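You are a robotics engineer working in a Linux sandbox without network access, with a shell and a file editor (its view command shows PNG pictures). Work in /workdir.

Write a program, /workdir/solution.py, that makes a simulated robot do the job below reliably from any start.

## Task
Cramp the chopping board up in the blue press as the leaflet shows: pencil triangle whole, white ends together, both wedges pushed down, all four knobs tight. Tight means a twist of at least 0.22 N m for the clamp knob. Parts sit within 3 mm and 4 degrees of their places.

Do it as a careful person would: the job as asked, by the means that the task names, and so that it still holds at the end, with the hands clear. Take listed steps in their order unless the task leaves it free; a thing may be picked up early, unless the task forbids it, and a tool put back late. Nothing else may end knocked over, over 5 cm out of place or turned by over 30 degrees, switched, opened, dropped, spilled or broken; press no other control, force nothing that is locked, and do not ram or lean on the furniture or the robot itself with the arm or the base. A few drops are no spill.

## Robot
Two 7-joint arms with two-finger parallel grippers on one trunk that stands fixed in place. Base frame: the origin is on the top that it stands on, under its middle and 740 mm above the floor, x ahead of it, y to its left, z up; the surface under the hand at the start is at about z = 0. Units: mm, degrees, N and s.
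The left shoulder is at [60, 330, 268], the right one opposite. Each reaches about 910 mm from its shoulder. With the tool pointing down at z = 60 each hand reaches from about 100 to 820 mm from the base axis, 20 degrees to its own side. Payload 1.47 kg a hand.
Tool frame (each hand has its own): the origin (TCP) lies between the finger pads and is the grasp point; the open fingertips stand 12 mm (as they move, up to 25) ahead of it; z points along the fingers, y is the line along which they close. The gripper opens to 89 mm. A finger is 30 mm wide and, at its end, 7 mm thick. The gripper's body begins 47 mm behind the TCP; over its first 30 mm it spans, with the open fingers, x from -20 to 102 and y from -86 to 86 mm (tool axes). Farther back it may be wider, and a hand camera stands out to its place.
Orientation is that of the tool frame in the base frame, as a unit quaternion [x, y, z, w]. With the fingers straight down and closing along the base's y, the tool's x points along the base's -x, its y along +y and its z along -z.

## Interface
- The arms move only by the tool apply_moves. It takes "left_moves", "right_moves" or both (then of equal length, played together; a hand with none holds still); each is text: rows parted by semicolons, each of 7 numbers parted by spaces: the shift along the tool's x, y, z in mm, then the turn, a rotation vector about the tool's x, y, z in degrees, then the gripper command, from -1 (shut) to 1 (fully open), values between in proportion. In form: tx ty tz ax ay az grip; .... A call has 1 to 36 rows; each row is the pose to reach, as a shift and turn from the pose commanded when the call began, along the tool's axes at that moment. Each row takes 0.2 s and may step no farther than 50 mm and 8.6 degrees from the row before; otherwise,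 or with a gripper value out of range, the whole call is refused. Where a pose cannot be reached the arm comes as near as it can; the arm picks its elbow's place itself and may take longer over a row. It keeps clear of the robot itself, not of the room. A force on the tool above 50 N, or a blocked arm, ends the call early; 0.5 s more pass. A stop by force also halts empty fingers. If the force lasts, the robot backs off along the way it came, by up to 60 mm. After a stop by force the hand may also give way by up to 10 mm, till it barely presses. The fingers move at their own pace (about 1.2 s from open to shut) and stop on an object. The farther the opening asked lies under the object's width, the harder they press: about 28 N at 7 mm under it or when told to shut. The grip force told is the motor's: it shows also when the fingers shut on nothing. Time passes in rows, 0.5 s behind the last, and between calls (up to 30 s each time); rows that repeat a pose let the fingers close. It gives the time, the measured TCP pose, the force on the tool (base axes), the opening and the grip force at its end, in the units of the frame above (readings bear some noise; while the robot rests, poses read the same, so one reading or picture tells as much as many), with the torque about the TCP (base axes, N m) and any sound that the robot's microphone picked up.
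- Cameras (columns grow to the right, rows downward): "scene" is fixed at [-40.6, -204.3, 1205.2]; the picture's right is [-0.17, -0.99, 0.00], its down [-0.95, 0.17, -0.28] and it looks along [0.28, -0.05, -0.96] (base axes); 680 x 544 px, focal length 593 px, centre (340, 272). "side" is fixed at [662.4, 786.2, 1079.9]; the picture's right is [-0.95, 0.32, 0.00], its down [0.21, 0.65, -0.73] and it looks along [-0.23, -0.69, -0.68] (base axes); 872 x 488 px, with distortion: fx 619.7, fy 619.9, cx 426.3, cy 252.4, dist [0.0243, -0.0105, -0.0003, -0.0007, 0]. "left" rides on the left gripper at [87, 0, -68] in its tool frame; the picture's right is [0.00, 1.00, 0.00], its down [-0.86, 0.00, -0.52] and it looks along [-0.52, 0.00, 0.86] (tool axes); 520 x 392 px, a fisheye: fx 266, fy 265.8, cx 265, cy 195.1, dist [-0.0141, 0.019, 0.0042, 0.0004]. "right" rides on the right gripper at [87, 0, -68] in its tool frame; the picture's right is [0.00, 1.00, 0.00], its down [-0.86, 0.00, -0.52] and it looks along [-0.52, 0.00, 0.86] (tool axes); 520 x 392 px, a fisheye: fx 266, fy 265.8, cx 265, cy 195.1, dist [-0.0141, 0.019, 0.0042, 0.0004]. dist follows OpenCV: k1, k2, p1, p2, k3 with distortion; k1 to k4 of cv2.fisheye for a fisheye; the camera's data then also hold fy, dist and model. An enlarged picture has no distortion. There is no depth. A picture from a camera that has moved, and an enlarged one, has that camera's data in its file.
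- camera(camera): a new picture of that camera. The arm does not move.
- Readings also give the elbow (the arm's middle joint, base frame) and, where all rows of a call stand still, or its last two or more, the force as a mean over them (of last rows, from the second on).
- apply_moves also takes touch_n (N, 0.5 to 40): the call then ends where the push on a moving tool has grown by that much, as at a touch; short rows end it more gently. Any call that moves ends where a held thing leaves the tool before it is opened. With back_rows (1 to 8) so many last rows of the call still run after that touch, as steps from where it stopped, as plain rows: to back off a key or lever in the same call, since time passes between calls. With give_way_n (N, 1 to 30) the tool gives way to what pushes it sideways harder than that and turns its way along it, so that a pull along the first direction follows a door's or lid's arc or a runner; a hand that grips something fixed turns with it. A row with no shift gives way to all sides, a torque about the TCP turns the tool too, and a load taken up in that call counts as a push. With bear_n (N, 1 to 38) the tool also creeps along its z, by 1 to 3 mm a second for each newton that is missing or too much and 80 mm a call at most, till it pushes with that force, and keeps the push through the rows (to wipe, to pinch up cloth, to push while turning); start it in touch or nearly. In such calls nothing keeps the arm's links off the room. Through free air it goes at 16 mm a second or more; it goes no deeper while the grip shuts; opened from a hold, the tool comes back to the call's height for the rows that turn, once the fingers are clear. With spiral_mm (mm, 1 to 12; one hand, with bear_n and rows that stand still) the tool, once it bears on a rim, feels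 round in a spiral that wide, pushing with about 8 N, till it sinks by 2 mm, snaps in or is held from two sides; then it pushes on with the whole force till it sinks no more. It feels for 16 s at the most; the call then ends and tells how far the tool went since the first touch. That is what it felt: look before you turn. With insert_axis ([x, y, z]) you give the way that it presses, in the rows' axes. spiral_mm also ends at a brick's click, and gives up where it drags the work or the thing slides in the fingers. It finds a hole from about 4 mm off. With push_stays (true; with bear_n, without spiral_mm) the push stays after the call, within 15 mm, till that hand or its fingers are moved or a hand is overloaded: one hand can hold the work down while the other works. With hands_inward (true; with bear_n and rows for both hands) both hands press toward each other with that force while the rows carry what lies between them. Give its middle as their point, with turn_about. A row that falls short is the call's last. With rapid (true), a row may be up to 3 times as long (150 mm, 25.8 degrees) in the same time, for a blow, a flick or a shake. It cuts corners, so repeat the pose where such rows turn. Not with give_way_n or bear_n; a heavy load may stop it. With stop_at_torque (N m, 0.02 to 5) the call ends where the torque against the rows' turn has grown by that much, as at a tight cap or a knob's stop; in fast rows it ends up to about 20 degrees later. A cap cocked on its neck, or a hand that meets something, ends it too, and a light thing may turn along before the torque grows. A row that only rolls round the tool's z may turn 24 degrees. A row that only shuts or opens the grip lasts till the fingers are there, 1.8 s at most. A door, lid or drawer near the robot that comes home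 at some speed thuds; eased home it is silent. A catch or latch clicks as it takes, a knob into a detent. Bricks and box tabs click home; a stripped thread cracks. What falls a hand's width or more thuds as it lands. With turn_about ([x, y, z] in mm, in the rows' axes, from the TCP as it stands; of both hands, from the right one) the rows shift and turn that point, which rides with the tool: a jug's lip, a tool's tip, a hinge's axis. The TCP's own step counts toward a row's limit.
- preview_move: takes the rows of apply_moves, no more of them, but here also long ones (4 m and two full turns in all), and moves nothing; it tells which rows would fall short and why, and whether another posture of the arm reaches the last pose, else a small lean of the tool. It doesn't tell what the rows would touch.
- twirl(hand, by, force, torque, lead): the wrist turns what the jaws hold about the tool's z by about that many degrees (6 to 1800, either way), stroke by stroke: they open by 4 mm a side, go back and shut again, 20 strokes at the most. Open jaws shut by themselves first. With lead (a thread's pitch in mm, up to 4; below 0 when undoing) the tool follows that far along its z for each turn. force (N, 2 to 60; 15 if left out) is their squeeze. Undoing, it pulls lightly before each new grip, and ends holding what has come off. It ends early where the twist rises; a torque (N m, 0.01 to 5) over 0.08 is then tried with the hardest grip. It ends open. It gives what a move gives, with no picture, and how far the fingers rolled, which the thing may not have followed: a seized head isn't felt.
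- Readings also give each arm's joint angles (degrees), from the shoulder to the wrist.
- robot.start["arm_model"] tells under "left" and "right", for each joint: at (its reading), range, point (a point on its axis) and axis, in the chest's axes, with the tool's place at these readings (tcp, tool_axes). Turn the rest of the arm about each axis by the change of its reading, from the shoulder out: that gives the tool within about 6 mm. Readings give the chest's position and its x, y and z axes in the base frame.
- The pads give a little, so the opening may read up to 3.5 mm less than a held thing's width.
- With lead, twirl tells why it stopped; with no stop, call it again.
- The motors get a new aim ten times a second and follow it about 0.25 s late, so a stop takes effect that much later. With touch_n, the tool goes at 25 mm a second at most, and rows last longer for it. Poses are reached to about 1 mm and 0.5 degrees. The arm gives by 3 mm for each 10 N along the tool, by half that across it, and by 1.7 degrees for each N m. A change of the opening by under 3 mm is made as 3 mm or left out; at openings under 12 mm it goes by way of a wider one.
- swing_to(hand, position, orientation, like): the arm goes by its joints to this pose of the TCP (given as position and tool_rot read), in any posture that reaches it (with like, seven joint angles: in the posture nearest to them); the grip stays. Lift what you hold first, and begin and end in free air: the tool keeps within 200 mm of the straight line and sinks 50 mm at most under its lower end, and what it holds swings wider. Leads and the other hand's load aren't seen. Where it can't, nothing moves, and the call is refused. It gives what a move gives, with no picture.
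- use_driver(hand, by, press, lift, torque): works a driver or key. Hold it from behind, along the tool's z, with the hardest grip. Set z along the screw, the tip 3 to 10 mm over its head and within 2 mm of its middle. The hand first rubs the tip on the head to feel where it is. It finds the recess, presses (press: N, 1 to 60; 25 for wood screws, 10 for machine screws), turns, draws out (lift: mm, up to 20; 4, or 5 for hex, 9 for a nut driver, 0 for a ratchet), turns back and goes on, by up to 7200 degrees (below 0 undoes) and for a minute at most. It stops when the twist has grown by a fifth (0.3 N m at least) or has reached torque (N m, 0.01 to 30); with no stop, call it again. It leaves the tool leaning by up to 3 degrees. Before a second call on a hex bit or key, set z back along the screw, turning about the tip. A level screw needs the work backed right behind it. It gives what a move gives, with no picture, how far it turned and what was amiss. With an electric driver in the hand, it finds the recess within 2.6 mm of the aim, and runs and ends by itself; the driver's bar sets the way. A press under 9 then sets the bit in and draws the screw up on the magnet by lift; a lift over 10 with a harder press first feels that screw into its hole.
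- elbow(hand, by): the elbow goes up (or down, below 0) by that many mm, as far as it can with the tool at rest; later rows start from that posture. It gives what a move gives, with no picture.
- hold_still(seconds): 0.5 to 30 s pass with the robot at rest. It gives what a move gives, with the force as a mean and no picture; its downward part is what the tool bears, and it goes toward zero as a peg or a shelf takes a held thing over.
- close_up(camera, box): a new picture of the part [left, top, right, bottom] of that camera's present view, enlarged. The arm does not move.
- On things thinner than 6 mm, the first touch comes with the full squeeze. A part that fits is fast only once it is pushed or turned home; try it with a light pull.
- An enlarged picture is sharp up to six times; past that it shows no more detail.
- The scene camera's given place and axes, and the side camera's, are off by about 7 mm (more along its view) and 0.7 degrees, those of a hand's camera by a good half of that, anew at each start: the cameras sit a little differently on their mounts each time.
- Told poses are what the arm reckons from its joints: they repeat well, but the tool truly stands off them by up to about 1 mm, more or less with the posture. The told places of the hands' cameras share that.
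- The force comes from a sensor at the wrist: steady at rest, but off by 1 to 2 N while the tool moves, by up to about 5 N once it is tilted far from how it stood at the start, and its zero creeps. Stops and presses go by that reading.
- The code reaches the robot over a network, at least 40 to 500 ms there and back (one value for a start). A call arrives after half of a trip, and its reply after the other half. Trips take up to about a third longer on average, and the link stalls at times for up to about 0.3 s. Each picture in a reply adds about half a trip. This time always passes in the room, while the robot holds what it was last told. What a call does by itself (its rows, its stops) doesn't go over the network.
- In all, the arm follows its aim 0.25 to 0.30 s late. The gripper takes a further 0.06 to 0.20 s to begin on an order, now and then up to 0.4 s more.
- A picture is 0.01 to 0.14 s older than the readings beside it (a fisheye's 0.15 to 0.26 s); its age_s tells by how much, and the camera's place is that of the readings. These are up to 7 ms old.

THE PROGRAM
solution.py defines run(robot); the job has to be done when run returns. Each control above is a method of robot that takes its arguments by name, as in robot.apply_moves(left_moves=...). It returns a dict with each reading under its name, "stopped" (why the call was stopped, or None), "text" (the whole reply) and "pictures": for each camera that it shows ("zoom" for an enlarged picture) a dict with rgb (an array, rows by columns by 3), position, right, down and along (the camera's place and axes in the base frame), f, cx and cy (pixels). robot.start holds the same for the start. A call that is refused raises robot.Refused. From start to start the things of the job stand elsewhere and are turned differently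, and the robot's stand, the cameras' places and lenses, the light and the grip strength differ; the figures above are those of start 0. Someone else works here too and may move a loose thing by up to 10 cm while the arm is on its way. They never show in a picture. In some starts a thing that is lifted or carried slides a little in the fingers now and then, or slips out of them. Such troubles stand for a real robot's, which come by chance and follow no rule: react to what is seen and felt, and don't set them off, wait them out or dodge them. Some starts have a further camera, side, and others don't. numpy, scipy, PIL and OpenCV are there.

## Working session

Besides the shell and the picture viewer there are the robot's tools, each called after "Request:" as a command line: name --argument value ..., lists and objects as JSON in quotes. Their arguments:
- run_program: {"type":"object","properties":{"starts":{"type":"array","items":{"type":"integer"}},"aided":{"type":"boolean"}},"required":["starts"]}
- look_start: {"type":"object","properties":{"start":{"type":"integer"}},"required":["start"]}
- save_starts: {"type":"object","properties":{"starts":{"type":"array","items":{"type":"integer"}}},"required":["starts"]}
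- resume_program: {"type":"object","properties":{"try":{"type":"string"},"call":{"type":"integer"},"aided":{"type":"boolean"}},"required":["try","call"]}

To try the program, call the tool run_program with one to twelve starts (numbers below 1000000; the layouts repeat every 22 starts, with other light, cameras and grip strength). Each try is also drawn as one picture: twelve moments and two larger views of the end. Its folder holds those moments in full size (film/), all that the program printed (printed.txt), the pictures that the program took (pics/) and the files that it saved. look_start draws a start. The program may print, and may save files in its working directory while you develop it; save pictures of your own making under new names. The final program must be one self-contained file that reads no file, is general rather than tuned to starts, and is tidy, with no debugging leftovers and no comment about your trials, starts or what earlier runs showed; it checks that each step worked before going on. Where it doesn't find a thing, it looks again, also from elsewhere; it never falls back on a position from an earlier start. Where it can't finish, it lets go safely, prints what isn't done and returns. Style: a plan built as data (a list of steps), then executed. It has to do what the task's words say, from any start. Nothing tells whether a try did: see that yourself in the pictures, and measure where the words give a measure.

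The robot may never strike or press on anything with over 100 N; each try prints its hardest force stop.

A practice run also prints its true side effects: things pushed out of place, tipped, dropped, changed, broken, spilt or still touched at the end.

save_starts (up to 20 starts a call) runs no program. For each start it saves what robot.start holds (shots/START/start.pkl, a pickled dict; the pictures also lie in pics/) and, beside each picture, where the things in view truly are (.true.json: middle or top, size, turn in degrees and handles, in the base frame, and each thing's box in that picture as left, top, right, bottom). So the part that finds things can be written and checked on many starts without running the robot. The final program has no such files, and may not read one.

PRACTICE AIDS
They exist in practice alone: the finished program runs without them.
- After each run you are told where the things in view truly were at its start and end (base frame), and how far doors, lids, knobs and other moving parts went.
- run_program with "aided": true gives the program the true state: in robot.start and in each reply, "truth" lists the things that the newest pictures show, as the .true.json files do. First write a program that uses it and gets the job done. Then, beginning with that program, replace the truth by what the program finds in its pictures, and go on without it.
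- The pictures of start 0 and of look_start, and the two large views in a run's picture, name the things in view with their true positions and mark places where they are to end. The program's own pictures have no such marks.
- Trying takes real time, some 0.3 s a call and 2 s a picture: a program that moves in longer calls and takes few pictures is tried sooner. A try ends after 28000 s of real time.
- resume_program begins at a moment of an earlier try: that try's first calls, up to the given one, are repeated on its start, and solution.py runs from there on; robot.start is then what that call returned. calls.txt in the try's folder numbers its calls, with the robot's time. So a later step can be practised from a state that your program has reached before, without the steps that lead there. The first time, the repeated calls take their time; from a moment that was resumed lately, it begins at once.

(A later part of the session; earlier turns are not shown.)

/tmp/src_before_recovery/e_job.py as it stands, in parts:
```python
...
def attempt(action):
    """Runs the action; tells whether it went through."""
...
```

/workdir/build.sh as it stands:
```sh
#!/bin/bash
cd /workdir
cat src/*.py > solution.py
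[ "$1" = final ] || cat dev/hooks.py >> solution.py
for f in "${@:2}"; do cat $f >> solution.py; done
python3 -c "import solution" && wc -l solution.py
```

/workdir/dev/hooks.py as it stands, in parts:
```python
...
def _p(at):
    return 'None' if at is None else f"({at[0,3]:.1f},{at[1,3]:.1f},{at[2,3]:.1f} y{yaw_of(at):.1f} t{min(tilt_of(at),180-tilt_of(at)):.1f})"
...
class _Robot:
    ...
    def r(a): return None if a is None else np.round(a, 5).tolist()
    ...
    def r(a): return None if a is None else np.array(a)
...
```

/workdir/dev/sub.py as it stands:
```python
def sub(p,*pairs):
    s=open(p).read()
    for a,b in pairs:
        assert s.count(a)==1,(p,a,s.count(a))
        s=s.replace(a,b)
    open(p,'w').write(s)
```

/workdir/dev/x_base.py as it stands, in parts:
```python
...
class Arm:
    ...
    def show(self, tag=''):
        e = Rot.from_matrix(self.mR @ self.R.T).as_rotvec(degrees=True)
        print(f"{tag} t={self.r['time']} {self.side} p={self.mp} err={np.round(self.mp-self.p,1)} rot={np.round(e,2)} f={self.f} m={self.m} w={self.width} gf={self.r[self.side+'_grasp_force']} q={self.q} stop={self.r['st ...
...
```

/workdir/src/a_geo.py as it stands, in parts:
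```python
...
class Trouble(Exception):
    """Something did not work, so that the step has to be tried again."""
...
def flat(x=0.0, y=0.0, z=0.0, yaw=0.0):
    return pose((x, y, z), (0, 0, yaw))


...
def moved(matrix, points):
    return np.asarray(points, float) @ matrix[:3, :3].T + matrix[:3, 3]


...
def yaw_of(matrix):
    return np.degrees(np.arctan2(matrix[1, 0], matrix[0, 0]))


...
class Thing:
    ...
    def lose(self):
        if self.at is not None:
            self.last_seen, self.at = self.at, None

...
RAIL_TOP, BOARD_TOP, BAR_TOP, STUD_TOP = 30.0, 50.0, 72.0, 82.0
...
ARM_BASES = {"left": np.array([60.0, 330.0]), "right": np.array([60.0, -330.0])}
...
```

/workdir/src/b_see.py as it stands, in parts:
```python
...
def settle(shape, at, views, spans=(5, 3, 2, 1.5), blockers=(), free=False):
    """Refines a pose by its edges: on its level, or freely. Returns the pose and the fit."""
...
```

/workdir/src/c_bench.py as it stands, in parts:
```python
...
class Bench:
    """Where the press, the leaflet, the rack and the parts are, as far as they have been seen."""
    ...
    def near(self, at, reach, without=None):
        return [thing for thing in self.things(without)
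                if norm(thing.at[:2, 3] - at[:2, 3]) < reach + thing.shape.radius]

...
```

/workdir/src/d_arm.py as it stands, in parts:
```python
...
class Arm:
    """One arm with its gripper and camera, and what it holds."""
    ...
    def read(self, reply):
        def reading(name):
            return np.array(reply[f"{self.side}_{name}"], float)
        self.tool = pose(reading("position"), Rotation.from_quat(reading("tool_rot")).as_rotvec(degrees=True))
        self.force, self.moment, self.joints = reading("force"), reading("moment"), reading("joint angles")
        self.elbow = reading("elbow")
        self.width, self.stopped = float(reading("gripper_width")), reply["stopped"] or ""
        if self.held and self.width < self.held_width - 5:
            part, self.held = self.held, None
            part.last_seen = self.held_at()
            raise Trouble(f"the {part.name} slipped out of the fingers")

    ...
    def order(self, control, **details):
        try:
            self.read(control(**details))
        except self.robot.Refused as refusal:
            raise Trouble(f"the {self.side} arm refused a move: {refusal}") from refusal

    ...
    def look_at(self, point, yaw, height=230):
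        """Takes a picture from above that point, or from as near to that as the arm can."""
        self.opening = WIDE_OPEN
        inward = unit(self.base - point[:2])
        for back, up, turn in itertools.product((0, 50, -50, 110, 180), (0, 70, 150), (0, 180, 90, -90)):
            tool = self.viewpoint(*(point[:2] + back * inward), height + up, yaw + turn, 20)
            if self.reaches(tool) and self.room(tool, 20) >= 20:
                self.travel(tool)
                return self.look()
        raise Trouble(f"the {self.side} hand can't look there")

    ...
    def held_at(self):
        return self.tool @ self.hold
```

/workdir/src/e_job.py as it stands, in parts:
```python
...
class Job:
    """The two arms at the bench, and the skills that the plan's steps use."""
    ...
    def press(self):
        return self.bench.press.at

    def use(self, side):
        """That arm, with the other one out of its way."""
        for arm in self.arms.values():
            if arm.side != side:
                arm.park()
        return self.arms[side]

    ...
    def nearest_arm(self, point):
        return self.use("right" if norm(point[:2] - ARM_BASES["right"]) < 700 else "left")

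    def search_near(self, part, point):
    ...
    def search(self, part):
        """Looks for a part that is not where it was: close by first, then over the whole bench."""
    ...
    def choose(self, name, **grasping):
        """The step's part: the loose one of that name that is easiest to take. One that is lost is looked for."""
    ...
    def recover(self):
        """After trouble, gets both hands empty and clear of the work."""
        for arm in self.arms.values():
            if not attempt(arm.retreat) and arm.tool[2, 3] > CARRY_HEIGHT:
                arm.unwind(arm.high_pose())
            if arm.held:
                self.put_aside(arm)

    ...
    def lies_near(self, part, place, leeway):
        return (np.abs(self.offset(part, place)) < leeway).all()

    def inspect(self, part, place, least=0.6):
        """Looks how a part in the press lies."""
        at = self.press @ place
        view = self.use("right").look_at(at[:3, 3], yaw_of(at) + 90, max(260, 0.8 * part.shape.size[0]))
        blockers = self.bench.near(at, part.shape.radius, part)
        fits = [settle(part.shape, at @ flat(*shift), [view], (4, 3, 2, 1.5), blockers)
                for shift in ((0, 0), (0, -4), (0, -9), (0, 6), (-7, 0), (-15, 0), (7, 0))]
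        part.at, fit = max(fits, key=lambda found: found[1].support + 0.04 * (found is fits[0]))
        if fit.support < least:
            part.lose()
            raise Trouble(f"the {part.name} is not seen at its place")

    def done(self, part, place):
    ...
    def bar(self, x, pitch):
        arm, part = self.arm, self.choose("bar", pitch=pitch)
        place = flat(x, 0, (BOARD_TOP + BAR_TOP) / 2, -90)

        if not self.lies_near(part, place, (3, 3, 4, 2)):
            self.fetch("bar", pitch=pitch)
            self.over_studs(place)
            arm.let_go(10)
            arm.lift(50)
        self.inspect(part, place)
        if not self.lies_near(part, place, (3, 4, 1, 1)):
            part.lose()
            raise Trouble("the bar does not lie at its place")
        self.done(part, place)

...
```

View /workdir/v/m.png

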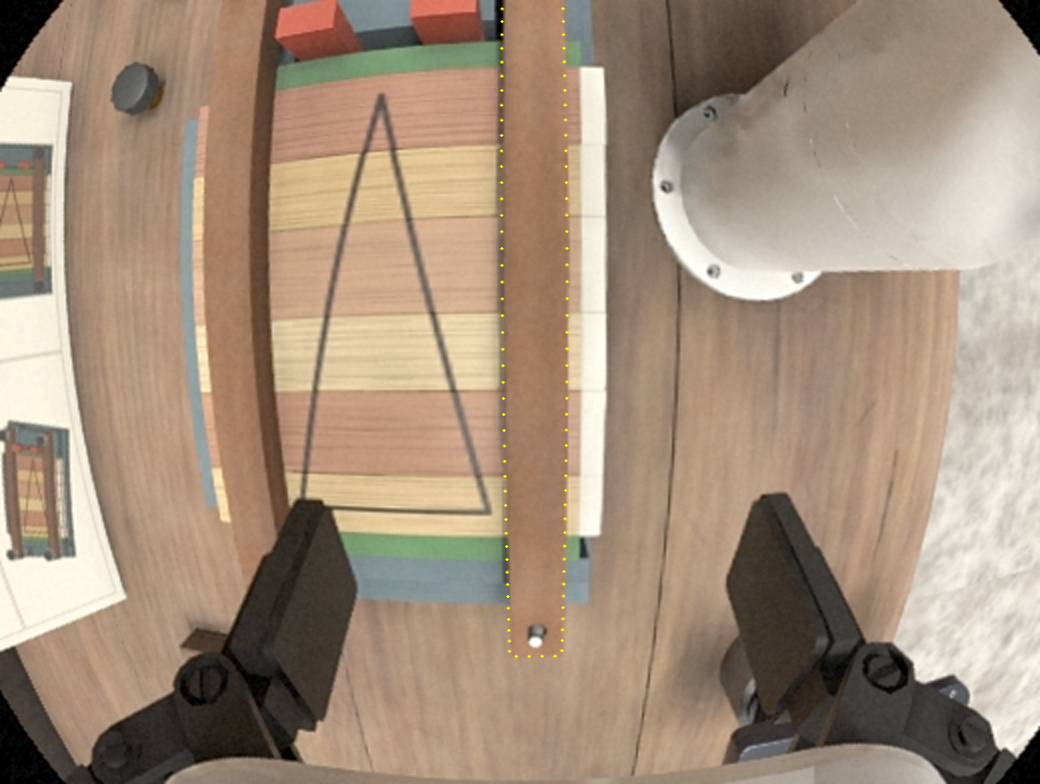

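```bash
cd /workdir; show(){ echo "== $1"; grep -v '^$' runs/031_start$1/printed.txt | grep -B$3 -A$4 -m1 "$2" | grep -vE 'look\(|elbow' | sed -E 's/-> None //; s/ m\[[^]]*\]//' | cut -c1-170; }; show 27 'finger met' 7 14; show 38 'finger met' 7 14; show 36 'did not close' 7 10;  show 33 'did not close' 7 8
```

```text
== 27
#71   locate(right stave 1(389.6,-598.1,10.0 y-5.0 t0.0) -5.02) -> True stave 1(389.7,-597.4,10.0 y-5.1 t0.0)
#71 t208 >> pick_up(right stave 1(389.7,-597.4,10.0 y-5.1 t0.0) G[5.9 (409.6,-599.2,31.8 y-5.1 t0.0) o46])
#72   travel(right (409.6,-599.2,61.8 y-5.1 t0.0)) err[0.3 0.7 0.3] q[-10.  12. -27. 134.   9.  35. -39.]
#73   grip(right 46.00) | (409.8,-598.6,62.3 y-5.2 t0.3) f[ 0.   0.1 -0.3] w45.5
#74   feel(right (409.6,-599.2,31.8 y-5.1 t0.0) 5 5) -> True | (410.4,-599.5,42.9 y-5.2 t0.2) f[0.1 0.6 0.8] w45.5
#74   lose(stave 1(389.7,-597.4,10.0 y-5.1 t0.0)) 
!!TROUBLE a finger met something beside the stave 1
#74 t215 >> recover()
#75 t218 ===== 2 lay stave 1 {'name': 'stave 1', 'y': np.float64(109.0), 'depth': 13, 'gap': 16.5} real322
#75 t218 >> search(stave 1None)
#75 t218 >> search_near(stave 1None [ 389.7 -597.4   10. ])
#76   travel(right (416.2,-597.4,226.3 y0.0 t20.0)) err[-0.1  0.5 -0.2] q[ -9. -17. -31. 138.   6.  42. -44.]
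#79   travel(right (288.7,-523.8,226.3 y0.0 t20.0)) err[ 0.  -0.2 -0.1] q[-40. -48.  -9. 160.  10.  54. -52.]
#81   travel(right (288.7,-671.0,226.3 y0.0 t20.0)) err[-0.6  0.3  0.4] q[-37. -20. -26. 139.  12.  50. -69.]
#82   find_fallen(stave 1None [] [[107.91,671.42],[-879.17,-315.67]]) -> [[0.94,(318.5,-601.4,10.0 y-5.0 t0.0)],[0.94,(318.5,-601.4,10.0 y-5.0 t0.0)],[0.89,(318.5,-601.8,
#83   travel(right (302.5,-527.8,154.6 y0.0 t20.0)) err[1.  0.3 0.2] q[-36. -37. -11. 167.  13.  36. -56.]
== 38
#84   locate(right stave 1(567.1,-581.7,10.0 y176.1 t0.0) 176.10) -> True stave 1(566.6,-581.9,10.0 y176.0 t0.0)
#84 t213 >> pick_up(right stave 1(566.6,-581.9,10.0 y176.0 t0.0) G[5.7 (546.7,-580.5,31.8 y176.0 t0.0) o54])
#85   travel(right (546.7,-580.5,61.8 y176.0 t0.0)) err[-0.1  0.5 -0.4] q[-11.  28. -17. 110.  12.  44. 149.]
#86   grip(right 54.00) | (546.7,-580.0,61.6 y176.0 t0.3) f[0.6 0.5 0. ] w54.0
#87   feel(right (546.7,-580.5,31.8 y176.0 t0.0) 5 5) -> True | (546.3,-580.2,42.4 y176.0 t0.3) f[-0.3  1.2  1.9] w54.0
#87   lose(stave 1(566.6,-581.9,10.0 y176.0 t0.0)) 
!!TROUBLE a finger met something beside the stave 1
#87 t218 >> recover()
#88 t220 ===== 2 lay stave 1 {'name': 'stave 1', 'y': np.float64(109.0), 'depth': 13, 'gap': 16.5} real329
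#88 t220 >> search(stave 1None)
#88 t220 >> search_near(stave 1None [ 566.6 -581.9   10. ])
#90   travel(right (593.1,-581.9,226.3 y0.0 t20.0)) err[ 0.1 -0.5 -0.7] q[-30.  11.   2. 110.  14.  42. -37.]
#92   travel(right (465.6,-508.3,226.3 y0.0 t20.0)) err[0.3 0.8 0.3] q[-29. -16.   2. 140.  15.  39. -37.]
#94   travel(right (465.6,-655.5,226.3 y0.0 t20.0)) err[ 0.4 -0.4 -0.2] q[-34.   0.  -9. 122.  20.  45. -56.]
#95   find_fallen(stave 1None [] [[284.86,848.37],[-863.63,-300.13]]) -> [[0.83,(617.0,-628.0,12.8 y175.7 t1.1)],[0.83,(617.0,-627.8,12.9 y175.7 t0.6)],[0.82,(617.0,-627.
#96   travel(right (601.0,-554.4,154.6 y0.0 t20.0)) err[-0.   0.5  0.3] q[-26.  16.   1. 116.  15.  31. -36.]
#98   travel(right (473.5,-628.0,154.6 y0.0 t20.0)) err[-0.1  0.2 -0.5] q[-36.   4.  -2. 130.  24.  32. -58.]
== 36
#95   locate(right stave 2(299.2,14.1,10.0 y179.3 t0.0) 179.35) -> True stave 2(298.4,13.5,10.0 y179.4 t0.0)
#95 t226 >> pick_up(right stave 2(298.4,13.5,10.0 y179.4 t0.0) G[2.3 (288.4,13.6,38.3 y179.4 t0.0) o64])
#96   travel(right (288.4,13.6,60.3 y179.4 t0.0)) err[ 0.1 -1.1  0.4] q[  62.    7.   -6.  140.    1.   33. -124.]
#97   grip(right 64.00) | (288.5,12.5,60.8 y179.4 t0.3) f[0.4 0.  0. ] w63.6
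#98   feel(right (288.4,13.6,38.3 y179.4 t0.0) 5 5) -> True | (288.8,14.4,40.6 y179.4 t0.1) f[ 0.  -0.5  1.4] w63.6
#99   grip(right 0) | (290.2,15.5,44.8 y179.4 t0.5) f[ 0.2 -1.9  9.6] w0.0
!!TROUBLE the fingers did not close on the stave 2 as they should
#99 t234 >> recover()
!!TROUBLE the right arm was stopped: stopped in row 3 (right hand): the held thing left the tool; the commanded pose is now the measured one
#100 t235 ===== 3 lay stave 2 {'name': 'stave 2', 'y': np.float64(70.0), 'depth': 13, 'gap': 16.5} real359
#100 t235 >> search(stave 2None)
#100 t235 >> search_near(stave 2None [298.4  13.5  10. ])
#102   travel(right (324.9,13.5,226.3 y0.0 t20.0)) err[-0.3  0.   0.4] q[ 46. -14.  13. 136. -19.  49.  70.]
#104   travel(right (197.4,87.1,226.3 y0.0 t20.0)) err[ 0.1  0.6 -0.2] q[ 52.  -9.  27. 128. -19.  57.  89.]
#106   travel(right (197.4,-60.1,226.3 y0.0 t20.0)) err[ 0.4  0.  -0.2] q[ 58. -41.  16. 154. -10.  59.  75.]
== 33
#624   locate(right knob(527.4,-492.5,15.0 y-0.8 t0.0) -15.80) -> True knob(526.6,-492.0,15.0 y-0.8 t0.0)
#624 t1274 >> pick_up(right knob(526.6,-492.0,15.0 y-0.8 t0.0) G[6.0 (526.6,-492.0,40.8 y-15.8 t0.0) o54])
#625   travel(right (526.6,-492.0,70.8 y-15.8 t0.0)) err[ 0.7  0.4 -0.7] q[-18.  18.  -1. 122.   1.  40.  -4.]
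#626   grip(right 54.00) | (527.2,-491.6,70.2 y-15.9 t0.2) f[ 0.1  0.4 -0.3] w54.0
#627   feel(right (526.6,-492.0,40.8 y-15.8 t0.0) 5 5) -> False | (526.7,-492.4,40.9 y-15.9 t0.2) f[ 0.3  0.6 -0.6] w54.0
#628   grip(right 0) | (526.8,-492.4,41.0 y-15.6 t0.2) f[ 0.2  0.5 -0.6] w0.0
!!TROUBLE the fingers did not close on the knob as they should
#628 t1281 >> recover()
#629 t1284 ===== 20 start a knob on its stud {'x': -75.0, 'y': 172.0} real1471
#629 t1284 >> fetch(knob)
#629 t1284 >> search(knobNone)
#629 t1284 >> search_near(knobNone [ 526.6 -492.    15. ])
#630   travel(right (553.1,-492.0,226.3 y0.0 t20.0)) err[ 0.4 -0.4  0.1] q[-19.  -2.  -1. 126.  11.  37. -28.]
#632   travel(right (425.6,-418.4,226.3 y0.0 t20.0)) err[-0.   0.1  0.3] q[-20. -32.   4. 153.  12.  40. -24.]
```

```bash
cd /workdir; python3 - <<'P'
import re,glob,collections,numpy as np
S=collections.defaultdict(list);O=collections.defaultdict(list);H=collections.defaultdict(list);C=[]
for f in sorted(glob.glob('runs/02[56]_*/printed.txt')+glob.glob('runs/031_*/printed.txt')):
    step=None;run=f.split('/')[1]
    for l in open(f):
        m=re.search(r'===== (\d+)',l)
        if m: step=int(m[1])
        m=re.search(r'inspect\((\w+).*-> None \[(.*)\] sup (.*)',l)
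        if m:
            key=(step,m[1]);S[key].append((max(map(float,m[3].split())),run));O[key].append(np.abs(np.array(m[2].split(),float)))
        m=re.search(r'check_hold Fit\[s([\d.]+)',l)
        if m: H[step].append((float(m[1]),run))
        m=re.search(r'calibrate.*Fit\[s([\d.]+)',l)
        if m: C.append(float(m[1]))
for k in sorted(S): print(k,len(S[k]),'sup',[f'{a:.2f}@{r[4:]}' for a,r in sorted(S[k])[:3]],'maxoff',np.max(O[k],0), 'p90',np.percentile(O[k],90,axis=0).round(1))
for k in sorted(H): print('hold',k,len(H[k]),[f'{a:.2f}@{r[4:]}' for a,r in sorted(H[k])[:3]])
print('cal',sorted(C)[:6])
P
grep -h missing runs/02[56]_*/printed.txt runs/031_*/printed.txt | sort | uniq -c
```

```text
(1, 'strip') 27 sup ['0.92@start2', '0.93@start18', '0.94@start9'] maxoff [2.  2.3 0.  0.3] p90 [1.1 1.6 0.  0.2]
(2, 'stave') 26 sup ['1.00@start1', '1.00@start10', '1.00@start13'] maxoff [1.5 0.8 0.  0.1] p90 [0.8 0.6 0.  0. ]
(3, 'stave') 25 sup ['0.97@start1', '0.97@start13', '0.97@start11'] maxoff [1.  0.7 0.  0.1] p90 [0.7 0.4 0.  0.1]
(4, 'stave') 25 sup ['0.97@start29', '0.97@start34', '0.98@start2'] maxoff [1.1 0.7 0.  0.1] p90 [0.9 0.6 0.  0.1]
(5, 'stave') 25 sup ['0.84@start15', '0.91@start18', '0.94@start25'] maxoff [0.9 1.2 0.  0.2] p90 [0.9 0.6 0.  0.1]
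(6, 'stave') 25 sup ['0.93@start14', '0.94@start17', '0.94@start27'] maxoff [1.2 0.9 0.  0.1] p90 [0.9 0.9 0.  0.1]
(7, 'stave') 25 sup ['0.96@start15', '0.98@start1', '0.98@start10'] maxoff [1.1 1.3 0.  0.1] p90 [0.7 0.6 0.  0.1]
(8, 'strip') 23 sup ['0.74@start17', '0.92@start35', '0.94@start13'] maxoff [3.5 0.7 0.  0.1] p90 [2.  0.3 0.  0.1]
(9, 'stave') 132 sup ['0.71@start18', '0.72@start34', '0.73@start6'] maxoff [1.4 8.9 0.  0.6] p90 [0.9 0.8 0.  0.3]
(9, 'strip') 46 sup ['0.83@start17', '0.86@start29', '0.90@start34'] maxoff [ 2.3 16.   0.   0.9] p90 [1.6 1.2 0.  0.2]
(12, 'wedge') 47 sup ['0.69@start1', '0.69@start18', '0.77@start10'] maxoff [2.2 6.1 0.6 0.5] p90 [1.6 3.5 0.6 0.3]
(13, 'bar') 21 sup ['0.95@start17', '0.95@start18', '0.96@start11'] maxoff [1.5 1.9 0.  0.3] p90 [1.3 1.6 0.  0.2]
(14, 'bar') 29 sup ['0.77@start22', '0.80@start22', '0.81@start30'] maxoff [1.4 7.8 0.  0.3] p90 [1.1 7.5 0.  0.2]
(15, 'wedge') 38 sup ['1.00@start1', '1.00@start1', '1.00@start10'] maxoff [1.9 1.5 0.  0.5] p90 [1.6 0.9 0.  0.3]
hold 1 27 ['0.70@start10', '0.71@start15', '0.71@start18']
hold 2 26 ['0.91@start6', '0.94@start37', '0.95@start35']
hold 3 26 ['0.69@start35', '0.70@start16', '0.71@start38']
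hold 4 25 ['0.65@start35', '0.88@start11', '0.88@start22']
hold 5 26 ['0.83@start15', '0.88@start15', '0.90@start16']
hold 6 44 ['0.41@start15', '0.57@start15', '0.61@start15']
hold 7 25 ['0.81@start15', '0.91@start11', '0.93@start6']
hold 8 61 ['0.07@start33', '0.18@start33', '0.22@start11']
hold 10 22 ['0.67@start36', '0.69@start33', '0.71@start17']
hold 11 22 ['0.68@start2', '0.69@start9', '0.70@start17']
hold 16 55 ['0.26@start9', '0.27@start33', '0.28@start33']
hold 18 19 ['0.71@start25', '0.73@start19', '0.75@start1']
hold 20 127 ['0.12@start38', '0.19@start2', '0.21@start38']
hold 22 36 ['0.27@start27', '0.28@start27', '0.29@start27']
cal [0.85, 0.86, 0.86, 0.86, 0.87, 0.87]
      1     missing ['stave 5']
     25     missing []
```

```bash
cd /workdir; python3 - <<'P'
import re,glob
for f in sorted(glob.glob('runs/02[56]_*/printed.txt')+glob.glob('runs/031_*/printed.txt')):
    step=None;run=f.split('/')[1];fits=[];pic=None
    for l in open(f):
        m=re.search(r'===== (\d+)',l)
        if m: step=int(m[1])
        m=re.search(r'pic(\d+)',l)
        if m: pic=m[1]
        m=re.search(r'check_hold Fit\[s([\d.]+)',l)
        if m: fits.append(float(m[1]))
        m=re.search(r'check_hold\(right\) -> None (.*)',l)
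        if m:
            if len(fits)>1: print(run,step,'pic',pic,fits[0],max(fits[1:]),m[1])
            fits=[]
P
grep -h 'check_hold(right)' runs/031_start25/printed.txt | tail -4
```

```text
025_start1 20 pic 65 0.64 0.64 hold(0.0,-0.2,26.1 y0.0 t0.2)[ 0.  -0.2 -0. ]
025_start2 20 pic 83 0.57 0.57 hold(-0.6,-0.2,23.6 y-0.0 t1.6)[ 0.  -1.6  0. ]
025_start9 16 pic 68 0.63 0.63 hold(-0.6,-0.5,25.3 y-0.0 t1.1)[-0.  -1.1  0. ]
025_start9 20 pic 72 0.58 0.6 hold(-0.6,-0.5,26.3 y-0.0 t0.9)[-0.  -0.9  0. ]
026_start11 8 pic 47 0.62 0.62 hold(-69.3,-0.1,28.6 y-0.2 t0.4)[-0.  -0.4  0.2]
026_start15 6 pic 68 0.61 0.96 hold(-21.9,-1.3,24.9 y-0.2 t2.2)[-0.  -2.2  0.2]
031_start27 22 pic 75 0.62 0.62 hold(-1.1,0.3,26.1 y0.0 t0.3)[-0.  -0.3 -0. ]
031_start33 8 pic 45 0.57 0.83 hold(-69.0,-0.0,41.6 y0.1 t7.2)[-0.  -7.2 -0.1]
031_start33 16 pic 69 0.62 0.62 hold(-1.0,-0.3,24.0 y-0.0 t1.4)[ 0.  -1.4  0. ]
031_start33 20 pic 80 0.56 0.63 hold(-0.4,-0.2,25.3 y-0.0 t0.6)[ 0.  -0.6  0. ]
031_start37 20 pic 73 0.55 0.65 hold(-0.9,-0.3,24.3 y-0.0 t0.3)[0.  0.3 0. ]
031_start38 20 pic 74 0.49 0.51 hold(-0.0,0.2,25.9 y0.0 t0.2)[ 0.  -0.2 -0. ]
#466   check_hold(right) -> None hold(-0.2,0.2,24.7 y0.0 t1.1)[ 0.  -1.1 -0. ]
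#521   check_hold(right) -> None hold(-0.5,0.3,24.2 y-0.0 t0.6)[-0.  -0.6  0. ]
#577   check_hold(right) -> None hold(-1.1,-0.1,24.9 y-0.0 t1.1)[-0.  -1.1  0. ]
#634   check_hold(right) -> None hold(-0.2,0.1,24.7 y-0.0 t0.6)[-0.  -0.6  0. ]
```

```bash
cd /workdir; python3 - <<'P'
import sys; sys.path.insert(0,'dev')
from sub import sub
sub('src/e_job.py',
("""        return self.use("right" if norm(point[:2] - ARM_BASES["right"]) < 700 else "left")
""","""        \"\"\"The right arm, unless that point is far from it and nearer to the left one.\"\"\"
        return self.use(min(("right", "left"), key=lambda side: max(norm(point[:2] - ARM_BASES[side]), 700)))
"""),
("            if not attempt(arm.retreat) and arm.tool","            if not (attempt(arm.retreat) or attempt(arm.retreat)) and arm.tool"),
("""        \"\"\"Looks how a part in the press lies.\"\"\"
        at = self.press @ place
        view = self.use("right").look_at(at[:3, 3], yaw_of(at) + 90, max(260, 0.8 * part.shape.size[0]))
        blockers = self.bench.near(at, part.shape.radius, part)
        fits = [settle(part.shape, at @ flat(*shift), [view], (4, 3, 2, 1.5), blockers)
                for shift in ((0, 0), (0, -4), (0, -9), (0, 6), (-7, 0), (-15, 0), (7, 0))]
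        part.at, fit = max(fits, key=lambda found: found[1].support + 0.04 * (found is fits[0]))
        if fit.support < least:
            part.lose()
            raise Trouble(f"the {part.name} is not seen at its place")
""","""        \"\"\"Looks how a part in the press lies; if it does not show well, then also from other sides.\"\"\"
        at, height = self.press @ place, max(260, 0.8 * part.shape.size[0])
        blockers = self.bench.near(at, part.shape.radius, part)
        for aside, turn in ((0, 90), (-45, 60), (45, 120)):
            view = self.use("right").look_at(moved(at, (0, aside, 0)), yaw_of(at) + turn, height)
            fits = [settle(part.shape, at @ flat(*shift), [view], (4, 3, 2, 1.5), blockers)
                    for shift in ((0, 0), (0, -4), (0, -9), (0, 6), (-7, 0), (-15, 0), (7, 0))]
            part.at, fit = max(fits, key=lambda found: found[1].support + 0.04 * (found is fits[0]))
            if fit.support > least:
                return
        part.lose()
        raise Trouble(f"the {part.name} is not seen at its place")
"""),
("""        arm, part = self.arm, self.choose("bar", pitch=pitch)
        place = flat(x, 0, (BOARD_TOP + BAR_TOP) / 2, -90)

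        if not self.lies_near(part, place, (3, 3, 4, 2)):""","""        \"\"\"Puts a bar over its two studs. They set its place lengthwise, where its ends may not show.\"\"\"
        arm, part = self.arm, self.choose("bar", pitch=pitch)
        place = flat(x, 0, (BOARD_TOP + BAR_TOP) / 2, -90)
        if not self.lies_near(part, place, (5, 6, 4, 2)):"""),
("(3, 4, 1, 1)","(3, 20, 1, 1)"))
sub('src/d_arm.py',("(0, 50, -50, 110, 180)","(0, 50, -50, 110, -110, 180, 250)"))
P
for f in runs/02[2356]_*/printed.txt runs/031_*/printed.txt; do grep -A14 'slipped out' $f | grep -E 'slipped|search_near\(.*\]\)$|find_fallen' | head -3 | sed -E 's/.*search_near\(//; s/.*-> \[\[/ -> /; s/\],\[.*//; s/!!TROUBLE the//; s/ out of the fingers//' | tr '\n' ' ' | sed "s|^|${f:5:11} |; s/$/\n/"; done | cut -c1-150
```

```text
022_start3/  stave 3 slipped stave 3None [ 320.8 -303.5  110.6])  -> 0.87,(318.7,-344.5,47.1 y6.9 t3.9) 
022_start4/  stave 2 slipped stave 2None [ 310.1 -215.5   68. ])  -> 0.96,(309.6,-214.4,40.0 y1.2 t0.0) 
023_start5/  bar slipped barNone [ 389.2 -269.9  149.6])  -> 0.84,(377.4,-268.9,61.0 y94.0 t0.0) 
026_start11  wedge slipped wedgeNone [378.8 282.3 133.6])  -> 0.97,(362.6,305.8,30.0 y41.1 t0.0) 
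026_start15  stave 2 slipped stave 2None [306.8   7.7 109.5])  -> 0.97,(300.9,25.7,10.0 y165.7 t0.0) 
031_start29  bar slipped barNone [ 565.1 -811.8   24.2])  -> 0.94,(561.4,-820.1,11.0 y-23.7 t0.0) 
031_start33  stave 2 slipped stave 2None [245.3 -37.7  21.9])  -> 0.95,(244.9,-39.0,10.0 y172.6 t0.0) 
031_start34  stave 3 slipped stave 3None [ 311.3 -330.3  109.8])  -> 0.95,(295.3,-373.3,40.0 y-2.6 t0.0) 
031_start37  strip slipped stripNone [ 316.  -102.3   66.4])  -> 0.99,(313.6,-96.6,39.0 y6.0 t0.0) 
```

```bash
cd /workdir; cat > dev/spill.py <<'P'

# ================= dev: lets parts fall on purpose, to test the recovery
_SP = dict(done=set(), rng=None, truth=[])
_CHANCE = dict(stave=.25, strip=.5, wedge=.7, bar=.4, knob=.6)
_fetch0 = Job.fetch
def _fetch(self, name, **k):
    _fetch0(self, name, **k)
    arm = self.arm
    if _SP['rng'] is None:
        _SP['rng'] = np.random.default_rng(int(abs(arm.eye.mount[:3, 3]).sum() * 1e4))
    rng, part = _SP['rng'], arm.held
    if id(part) not in _SP['done']:
        _SP['done'].add(id(part))
        if rng.random() < _CHANCE[part.kind]:
            arm.spill_in = int(rng.integers(3, 22))
Job.fetch = _fetch
_play0 = Arm.play
def _play(self, rows, **options):
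    left = getattr(self, 'spill_in', None)
    if left is None or not self.held:
        self.spill_in = None
        return _play0(self, rows, **options)
    if not options and len(rows) <= left:
        self.spill_in -= len(rows)
        return _play0(self, rows, **options)
    self.spill_in = None
    wide = min(self.width + 14, 89)
    rows = [np.zeros(6)] * 3 if options else (list(rows) + [rows[-1]] * 3)[:left + 3]
    text = "; ".join(" ".join(f"{v:.3f}" for v in (*row, 2 * wide / 89 - 1 if k >= len(rows) - 3 else -1)) for k, row in enumerate(rows))
    self.order(self.robot.apply_moves, **{f"{self.side}_moves": text})
    print('!!SPILL', self.held.name, _p(self.held_at()), 'press', _p(inv(self.bench.press.at) @ self.held_at()))
    part, self.held = self.held, None
    part.last_seen = self.tool @ self.hold
    self.opening = wide
    raise Trouble(f"the {part.name} was spilt")
Arm.play = _play
_get0 = _Robot.__getattr__
def _get(s, n):
    f = _get0(s, n)
    def g(*a, **k):
        r = f(*a, **k)
        if n == 'camera' and r.get('truth'): _SP['truth'] = r['truth']
        return r
    return g
_Robot.__getattr__ = _get
_ff0 = Bench.find_fallen
def _ff(self, part, views, area):
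    found = _ff0(self, part, views, area)
    mid = np.mean(area, axis=1)
    ts = [t for t in _SP['truth'] if part.kind in t['name'] and 'centre' in t]
    at = found[0][1][:3, 3] if found else np.r_[mid, 0]
    ts = sorted(ts, key=lambda t: norm(np.array(t['centre']) - at))[:2]
    print('     TRUTH', [(t['centre'], t['yaw'], t['tilt']) for t in ts])
    return found
Bench.find_fallen = _ff
P
./build.sh dev dev/spill.py
```

```text
2099 solution.py
```

Request:
run_program --starts '[0,1,2,3,6,9,14,17]' --aided true

```text
start 0: the program ran to its end; ended at 4007 s after 1734 calls; force stops 0; side effects: pp knob2 on the floor; picture: runs/032_start0/film.png
truly, at the start (base frame, mm): marked stave middle [238.0, -575.0, 10.0], turned 104.0 degrees; marked stave middle [241.0, -19.0, 10.0], turned 86.0 degrees; marked stave middle [214.0, -490.0, 10.0], turned -94.0 degrees; marked stave middle [247.0, 131.0, 10.0], turned -90.0 degrees; marked stave middle [265.0, -664.0, 10.0], turned 93.0 degrees; marked stave middle [259.0, 49.0, 10.0], turned -91.0 degrees; green packing strip middle [437.0, -165.0, 9.0], turned -19.0 degrees; clamping bar middle [297.0, 191.0, 11.0], turned -2.0 degrees; red wedge middle [589.0, 13.0, 30.0], turned 21.0 degrees; green packing strip middle [441.0, -428.0, 9.0], turned 19.0 degrees; clamping bar middle [485.0, -821.0, 11.0], turned -174.0 degrees; red wedge middle [327.0, 264.0, 30.0], turned -160.0 degrees; clamp knob middle [425.0, -747.0, 15.0], turned 9.0 degrees; clamp knob middle [531.0, -565.0, 15.0], turned 93.0 degrees; clamp knob middle [556.0, -679.0, 15.0], turned -150.0 degrees; clamp knob middle [426.0, 126.0, 15.0], turned -119.0 degrees
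truly, at the end (base frame, mm): marked stave middle [265.0, -161.0, 40.0], turned -90.0 degrees; marked stave middle [265.0, -200.0, 40.0], turned -90.0 degrees; marked stave middle [265.0, -241.0, 40.0], turned -90.0 degrees; marked stave middle [265.0, -283.0, 40.0], turned -90.0 degrees; marked stave middle [266.0, -324.0, 40.0], turned -90.0 degrees; marked stave middle [266.0, -363.0, 40.0], turned -90.0 degrees; green packing strip middle [265.0, -391.0, 39.0], turned -90.0 degrees; clamping bar middle [340.0, -270.0, 61.0], turned -90.0 degrees; red wedge middle [299.0, -406.0, 50.0], turned -90.0 degrees; green packing strip middle [265.0, -136.0, 39.0], turned -90.0 degrees; clamping bar middle [190.0, -271.0, 61.0], turned 90.0 degrees; red wedge middle [231.0, -406.0, 50.0], turned -90.0 degrees; clamp knob middle [340.0, -442.0, 88.0], turned -130.0 degrees; clamp knob middle [340.0, -98.0, 88.0], turned -92.0 degrees; clamp knob middle [731.0, -396.0, -725.0], turned -51.0 degrees; clamp knob middle [190.0, -98.0, 88.0], turned -85.0 degrees

start 1: the program ran to its end; ended at 2397 s after 1028 calls; force stops 0; side effects: none; picture: runs/032_start1/film.png
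truly, at the start (base frame, mm): marked stave middle [266.0, -558.0, 10.0], turned -94.0 degrees; marked stave middle [330.0, -10.0, 10.0], turned 91.0 degrees; marked stave middle [226.0, -489.0, 10.0], turned -88.0 degrees; marked stave middle [266.0, 171.0, 10.0], turned -102.0 degrees; marked stave middle [380.0, -655.0, 10.0], turned 89.0 degrees; marked stave middle [333.0, 56.0, 10.0], turned -89.0 degrees; green packing strip middle [544.0, -194.0, 9.0], turned -2.0 degrees; clamping bar middle [325.0, 257.0, 11.0], turned 179.0 degrees; red wedge middle [517.0, 106.0, 30.0], turned 141.0 degrees; green packing strip middle [485.0, -391.0, 9.0], turned 10.0 degrees; clamping bar middle [293.0, -727.0, 11.0], turned 3.0 degrees; red wedge middle [544.0, 179.0, 30.0], turned 38.0 degrees; clamp knob middle [523.0, -777.0, 15.0], turned -95.0 degrees; clamp knob middle [616.0, -583.0, 15.0], turned -25.0 degrees; clamp knob middle [485.0, -550.0, 15.0], turned -138.0 degrees; clamp knob middle [666.0, -21.0, 15.0], turned 62.0 degrees
truly, at the end (base frame, mm): marked stave middle [316.0, -161.0, 40.0], turned -90.0 degrees; marked stave middle [316.0, -200.0, 40.0], turned -90.0 degrees; marked stave middle [316.0, -241.0, 40.0], turned -90.0 degrees; marked stave middle [316.0, -283.0, 40.0], turned -90.0 degrees; marked stave middle [316.0, -324.0, 40.0], turned -90.0 degrees; marked stave middle [316.0, -363.0, 40.0], turned -90.0 degrees; green packing strip middle [314.0, -391.0, 39.0], turned -90.0 degrees; clamping bar middle [240.0, -270.0, 61.0], turned -90.0 degrees; red wedge middle [348.0, -406.0, 50.0], turned 90.0 degrees; green packing strip middle [315.0, -136.0, 39.0], turned -90.0 degrees; clamping bar middle [390.0, -271.0, 61.0], turned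 -90.0 degrees; red wedge middle [280.0, -406.0, 50.0], turned 90.0 degrees; clamp knob middle [240.0, -98.0, 87.0], turned 138.0 degrees; clamp knob middle [390.0, -442.0, 87.0], turned 150.0 degrees; clamp knob middle [390.0, -98.0, 87.0], turned 127.0 degrees; clamp knob middle [240.0, -442.0, 87.0], turned 73.0 degrees

start 2: the program ran to its end; ended at 2109 s after 974 calls; force stops 0; side effects: none; picture: runs/032_start2/film.png
truly, at the start (base frame, mm): marked stave middle [315.0, -595.0, 10.0], turned -90.0 degrees; marked stave middle [326.0, -42.0, 10.0], turned 92.0 degrees; marked stave middle [264.0, -533.0, 10.0], turned -85.0 degrees; marked stave middle [241.0, 125.0, 10.0], turned -85.0 degrees; marked stave middle [191.0, -663.0, 10.0], turned -92.0 degrees; marked stave middle [258.0, 47.0, 10.0], turned -90.0 degrees; green packing strip middle [504.0, -157.0, 9.0], turned -161.0 degrees; clamping bar middle [279.0, 205.0, 11.0], turned 0.0 degrees; red wedge middle [291.0, 266.0, 30.0], turned -51.0 degrees; green packing strip middle [462.0, -398.0, 9.0], turned -12.0 degrees; clamping bar middle [442.0, -737.0, 11.0], turned 2.0 degrees; red wedge middle [442.0, 122.0, 30.0], turned -115.0 degrees; clamp knob middle [530.0, -462.0, 15.0], turned 19.0 degrees; clamp knob middle [575.0, -628.0, 15.0], turned 135.0 degrees; clamp knob middle [329.0, -846.0, 15.0], turned -99.0 degrees; clamp knob middle [557.0, 181.0, 15.0], turned 73.0 degrees
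truly, at the end (base frame, mm): marked stave middle [315.0, -161.0, 40.0], turned -90.0 degrees; marked stave middle [315.0, -200.0, 40.0], turned -90.0 degrees; marked stave middle [315.0, -241.0, 40.0], turned -90.0 degrees; marked stave middle [315.0, -283.0, 40.0], turned -90.0 degrees; marked stave middle [316.0, -324.0, 40.0], turned -90.0 degrees; marked stave middle [316.0, -363.0, 40.0], turned -90.0 degrees; green packing strip middle [315.0, -136.0, 39.0], turned -90.0 degrees; clamping bar middle [241.0, -270.0, 61.0], turned 90.0 degrees; red wedge middle [283.0, -406.0, 50.0], turned -90.0 degrees; green packing strip middle [316.0, -391.0, 39.0], turned -90.0 degrees; clamping bar middle [391.0, -269.0, 61.0], turned -90.0 degrees; red wedge middle [351.0, -406.0, 51.0], turned 90.0 degrees; clamp knob middle [390.0, -98.0, 88.0], turned 119.0 degrees; clamp knob middle [240.0, -98.0, 88.0], turned -120.0 degrees; clamp knob middle [390.0, -442.0, 88.0], turned 105.0 degrees; clamp knob middle [431.0, 121.0, 15.0], turned 14.0 degrees

start 3: the program ran to its end; ended at 2838 s after 1267 calls; force stops 0; side effects: none; picture: runs/032_start3/film.png
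truly, at the start (base frame, mm): marked stave middle [423.0, -640.0, 10.0], turned 86.0 degrees; marked stave middle [277.0, -33.0, 10.0], turned 96.0 degrees; marked stave middle [260.0, -508.0, 10.0], turned -77.0 degrees; marked stave middle [375.0, 143.0, 10.0], turned -87.0 degrees; marked stave middle [96.0, -622.0, 10.0], turned -91.0 degrees; marked stave middle [230.0, 61.0, 10.0], turned -89.0 degrees; green packing strip middle [461.0, -144.0, 9.0], turned 4.0 degrees; clamping bar middle [366.0, 272.0, 11.0], turned -3.0 degrees; red wedge middle [670.0, -52.0, 30.0], turned -141.0 degrees; green packing strip middle [486.0, -366.0, 9.0], turned 23.0 degrees; clamping bar middle [348.0, -768.0, 11.0], turned -179.0 degrees; red wedge middle [515.0, -211.0, 30.0], turned 13.0 degrees; clamp knob middle [463.0, -564.0, 15.0], turned -107.0 degrees; clamp knob middle [583.0, -628.0, 15.0], turned -166.0 degrees; clamp knob middle [418.0, -829.0, 15.0], turned -118.0 degrees; clamp knob middle [555.0, 153.0, 15.0], turned -13.0 degrees
truly, at the end (base frame, mm): marked stave middle [316.0, -161.0, 40.0], turned -90.0 degrees; marked stave middle [315.0, -200.0, 40.0], turned -90.0 degrees; marked stave middle [315.0, -241.0, 40.0], turned -90.0 degrees; marked stave middle [316.0, -283.0, 40.0], turned -90.0 degrees; marked stave middle [316.0, -324.0, 40.0], turned -90.0 degrees; marked stave middle [316.0, -363.0, 40.0], turned -90.0 degrees; green packing strip middle [316.0, -391.0, 39.0], turned -90.0 degrees; clamping bar middle [241.0, -271.0, 61.0], turned -90.0 degrees; red wedge middle [350.0, -406.0, 50.0], turned 90.0 degrees; green packing strip middle [317.0, -136.0, 39.0], turned 90.0 degrees; clamping bar middle [390.0, -269.0, 61.0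], turned 90.0 degrees; red wedge middle [282.0, -406.0, 50.0], turned -90.0 degrees; clamp knob middle [390.0, -98.0, 88.0], turned 165.0 degrees; clamp knob middle [182.0, -796.0, 18.0], turned 58.0 degrees; clamp knob middle [418.0, -829.0, 15.0], turned -118.0 degrees; clamp knob middle [555.0, 153.0, 15.0], turned -13.0 degrees

start 6: the program ran to its end; ended at 2193 s after 993 calls; force stops 0; side effects: none; picture: runs/032_start6/film.png
truly, at the start (base frame, mm): marked stave middle [222.0, -603.0, 10.0], turned -100.0 degrees; marked stave middle [244.0, -16.0, 10.0], turned 92.0 degrees; marked stave middle [314.0, -528.0, 10.0], turned -92.0 degrees; marked stave middle [241.0, 129.0, 10.0], turned -88.0 degrees; marked stave middle [351.0, -832.0, 10.0], turned 106.0 degrees; marked stave middle [326.0, 55.0, 10.0], turned -86.0 degrees; green packing strip middle [515.0, -137.0, 9.0], turned 9.0 degrees; clamping bar middle [363.0, 192.0, 11.0], turned -2.0 degrees; red wedge middle [553.0, 105.0, 30.0], turned -88.0 degrees; green packing strip middle [518.0, -393.0, 9.0], turned -1.0 degrees; clamping bar middle [366.0, -731.0, 11.0], turned 0.0 degrees; red wedge middle [633.0, 63.0, 30.0], turned 59.0 degrees; clamp knob middle [573.0, -559.0, 15.0], turned -101.0 degrees; clamp knob middle [395.0, -676.0, 15.0], turned 72.0 degrees; clamp knob middle [502.0, -547.0, 15.0], turned -130.0 degrees; clamp knob middle [504.0, 269.0, 15.0], turned 11.0 degrees
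truly, at the end (base frame, mm): marked stave middle [315.0, -161.0, 40.0], turned -90.0 degrees; marked stave middle [315.0, -200.0, 40.0], turned -90.0 degrees; marked stave middle [315.0, -241.0, 40.0], turned -90.0 degrees; marked stave middle [316.0, -283.0, 40.0], turned 90.0 degrees; marked stave middle [316.0, -324.0, 40.0], turned -90.0 degrees; marked stave middle [315.0, -363.0, 40.0], turned -90.0 degrees; green packing strip middle [315.0, -391.0, 39.0], turned -90.0 degrees; clamping bar middle [239.0, -271.0, 61.0], turned 90.0 degrees; red wedge middle [349.0, -406.0, 50.0], turned 90.0 degrees; green packing strip middle [316.0, -136.0, 39.0], turned 90.0 degrees; clamping bar middle [390.0, -271.0, 61.0], turned 90.0 degrees; red wedge middle [281.0, -406.0, 50.0], turned -90.0 degrees; clamp knob middle [675.0, -436.0, 15.0], turned 156.0 degrees; clamp knob middle [390.0, -98.0, 88.0], turned -38.0 degrees; clamp knob middle [303.0, -641.0, 18.0], turned -169.0 degrees; clamp knob middle [504.0, 269.0, 15.0], turned 11.0 degrees

start 9: the program ran to its end; ended at 2594 s after 1188 calls; force stops 0; side effects: none; picture: runs/032_start9/film.png
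truly, at the start (base frame, mm): marked stave middle [307.0, -590.0, 10.0], turned -95.0 degrees; marked stave middle [315.0, -25.0, 10.0], turned 82.0 degrees; marked stave middle [279.0, -506.0, 10.0], turned -101.0 degrees; marked stave middle [211.0, 125.0, 10.0], turned -91.0 degrees; marked stave middle [223.0, -668.0, 10.0], turned 95.0 degrees; marked stave middle [315.0, 55.0, 10.0], turned -90.0 degrees; green packing strip middle [473.0, -141.0, 9.0], turned -3.0 degrees; clamping bar middle [360.0, 192.0, 11.0], turned -2.0 degrees; red wedge middle [378.0, 285.0, 30.0], turned 106.0 degrees; green packing strip middle [465.0, -446.0, 9.0], turned 3.0 degrees; clamping bar middle [275.0, -754.0, 11.0], turned -175.0 degrees; red wedge middle [325.0, 249.0, 30.0], turned -94.0 degrees; clamp knob middle [585.0, -479.0, 15.0], turned -142.0 degrees; clamp knob middle [529.0, -579.0, 15.0], turned 39.0 degrees; clamp knob middle [542.0, -753.0, 15.0], turned 98.0 degrees; clamp knob middle [550.0, 133.0, 15.0], turned 110.0 degrees
truly, at the end (base frame, mm): marked stave middle [316.0, -161.0, 40.0], turned -90.0 degrees; marked stave middle [316.0, -200.0, 40.0], turned -90.0 degrees; marked stave middle [316.0, -241.0, 40.0], turned 90.0 degrees; marked stave middle [316.0, -283.0, 40.0], turned -90.0 degrees; marked stave middle [316.0, -324.0, 40.0], turned -90.0 degrees; marked stave middle [316.0, -363.0, 40.0], turned -90.0 degrees; green packing strip middle [317.0, -391.0, 39.0], turned -90.0 degrees; clamping bar middle [240.0, -271.0, 61.0], turned -90.0 degrees; red wedge middle [281.0, -406.0, 50.0], turned 90.0 degrees; green packing strip middle [316.0, -136.0, 39.0], turned 90.0 degrees; clamping bar middle [390.0, -271.0, 61.0], turned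 90.0 degrees; red wedge middle [350.0, -406.0, 51.0], turned 90.0 degrees; clamp knob middle [390.0, -442.0, 87.0], turned -134.0 degrees; clamp knob middle [390.0, -98.0, 87.0], turned -95.0 degrees; clamp knob middle [240.0, -98.0, 87.0], turned -17.0 degrees; clamp knob middle [240.0, -442.0, 87.0], turned -167.0 degrees

start 14: the program ran to its end; ended at 2533 s after 1079 calls; force stops 0; side effects: none; picture: runs/032_start14/film.png
truly, at the start (base frame, mm): marked stave middle [303.0, -542.0, 10.0], turned -93.0 degrees; marked stave middle [299.0, 13.0, 10.0], turned 90.0 degrees; marked stave middle [332.0, -480.0, 10.0], turned -91.0 degrees; marked stave middle [241.0, 215.0, 10.0], turned -88.0 degrees; marked stave middle [182.0, -604.0, 10.0], turned 92.0 degrees; marked stave middle [277.0, 115.0, 10.0], turned -103.0 degrees; green packing strip middle [495.0, -99.0, 9.0], turned 7.0 degrees; clamping bar middle [437.0, 320.0, 11.0], turned -4.0 degrees; red wedge middle [504.0, 255.0, 30.0], turned 98.0 degrees; green packing strip middle [560.0, -558.0, 9.0], turned 140.0 degrees; clamping bar middle [389.0, -683.0, 11.0], turned 0.0 degrees; red wedge middle [589.0, 88.0, 30.0], turned -95.0 degrees; clamp knob middle [482.0, -270.0, 15.0], turned 51.0 degrees; clamp knob middle [454.0, -385.0, 15.0], turned 94.0 degrees; clamp knob middle [236.0, -750.0, 15.0], turned -56.0 degrees; clamp knob middle [521.0, 182.0, 15.0], turned -102.0 degrees
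truly, at the end (base frame, mm): marked stave middle [316.0, -111.0, 40.0], turned -90.0 degrees; marked stave middle [316.0, -150.0, 40.0], turned -90.0 degrees; marked stave middle [315.0, -191.0, 40.0], turned -90.0 degrees; marked stave middle [316.0, -233.0, 40.0], turned -90.0 degrees; marked stave middle [316.0, -274.0, 40.0], turned -90.0 degrees; marked stave middle [315.0, -313.0, 40.0], turned -90.0 degrees; green packing strip middle [316.0, -86.0, 39.0], turned -90.0 degrees; clamping bar middle [240.0, -220.0, 61.0], turned -90.0 degrees; red wedge middle [281.0, -356.0, 50.0], turned -90.0 degrees; green packing strip middle [314.0, -341.0, 39.0], turned 90.0 degrees; clamping bar middle [391.0, -221.0, 61.0], turned 90.0 degrees; red wedge middle [350.0, -356.0, 51.0], turned 90.0 degrees; clamp knob middle [390.0, -48.0, 87.0], turned -128.0 degrees; clamp knob middle [240.0, -392.0, 87.0], turned -2.0 degrees; clamp knob middle [390.0, -392.0, 87.0], turned 78.0 degrees; clamp knob middle [240.0, -48.0, 87.0], turned 34.0 degrees

start 17: the program ran to its end; ended at 2248 s after 1048 calls; force stops 0; side effects: none; picture: runs/032_start17/film.png
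truly, at the start (base frame, mm): marked stave middle [299.0, -593.0, 10.0], turned -89.0 degrees; marked stave middle [323.0, -39.0, 10.0], turned 90.0 degrees; marked stave middle [305.0, -522.0, 10.0], turned -86.0 degrees; marked stave middle [283.0, 131.0, 10.0], turned -91.0 degrees; marked stave middle [323.0, -662.0, 10.0], turned 92.0 degrees; marked stave middle [312.0, 29.0, 10.0], turned -90.0 degrees; green packing strip middle [473.0, -224.0, 9.0], turned 0.0 degrees; clamping bar middle [399.0, 187.0, 11.0], turned 0.0 degrees; red wedge middle [290.0, 309.0, 30.0], turned -132.0 degrees; green packing strip middle [548.0, -214.0, 9.0], turned -177.0 degrees; clamping bar middle [380.0, -744.0, 11.0], turned -177.0 degrees; red wedge middle [533.0, -77.0, 30.0], turned 68.0 degrees; clamp knob middle [568.0, -650.0, 15.0], turned 85.0 degrees; clamp knob middle [532.0, -477.0, 15.0], turned -136.0 degrees; clamp knob middle [491.0, -664.0, 15.0], turned -48.0 degrees; clamp knob middle [498.0, 131.0, 15.0], turned -110.0 degrees
truly, at the end (base frame, mm): marked stave middle [315.0, -161.0, 40.0], turned -90.0 degrees; marked stave middle [315.0, -200.0, 40.0], turned -90.0 degrees; marked stave middle [315.0, -241.0, 40.0], turned -90.0 degrees; marked stave middle [315.0, -283.0, 40.0], turned -90.0 degrees; marked stave middle [316.0, -324.0, 40.0], turned -90.0 degrees; marked stave middle [316.0, -363.0, 40.0], turned -90.0 degrees; green packing strip middle [316.0, -136.0, 39.0], turned 90.0 degrees; clamping bar middle [240.0, -269.0, 61.0], turned -90.0 degrees; red wedge middle [281.0, -406.0, 50.0], turned 90.0 degrees; green packing strip middle [315.0, -392.0, 39.0], turned 90.0 degrees; clamping bar middle [391.0, -269.0, 61.0],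 turned 90.0 degrees; red wedge middle [350.0, -406.0, 50.0], turned -90.0 degrees; clamp knob middle [240.0, -98.0, 87.0], turned 163.0 degrees; clamp knob middle [390.0, -98.0, 87.0], turned 96.0 degrees; clamp knob middle [390.0, -442.0, 87.0], turned 34.0 degrees; clamp knob middle [240.0, -442.0, 87.0], turned -116.0 degrees
```

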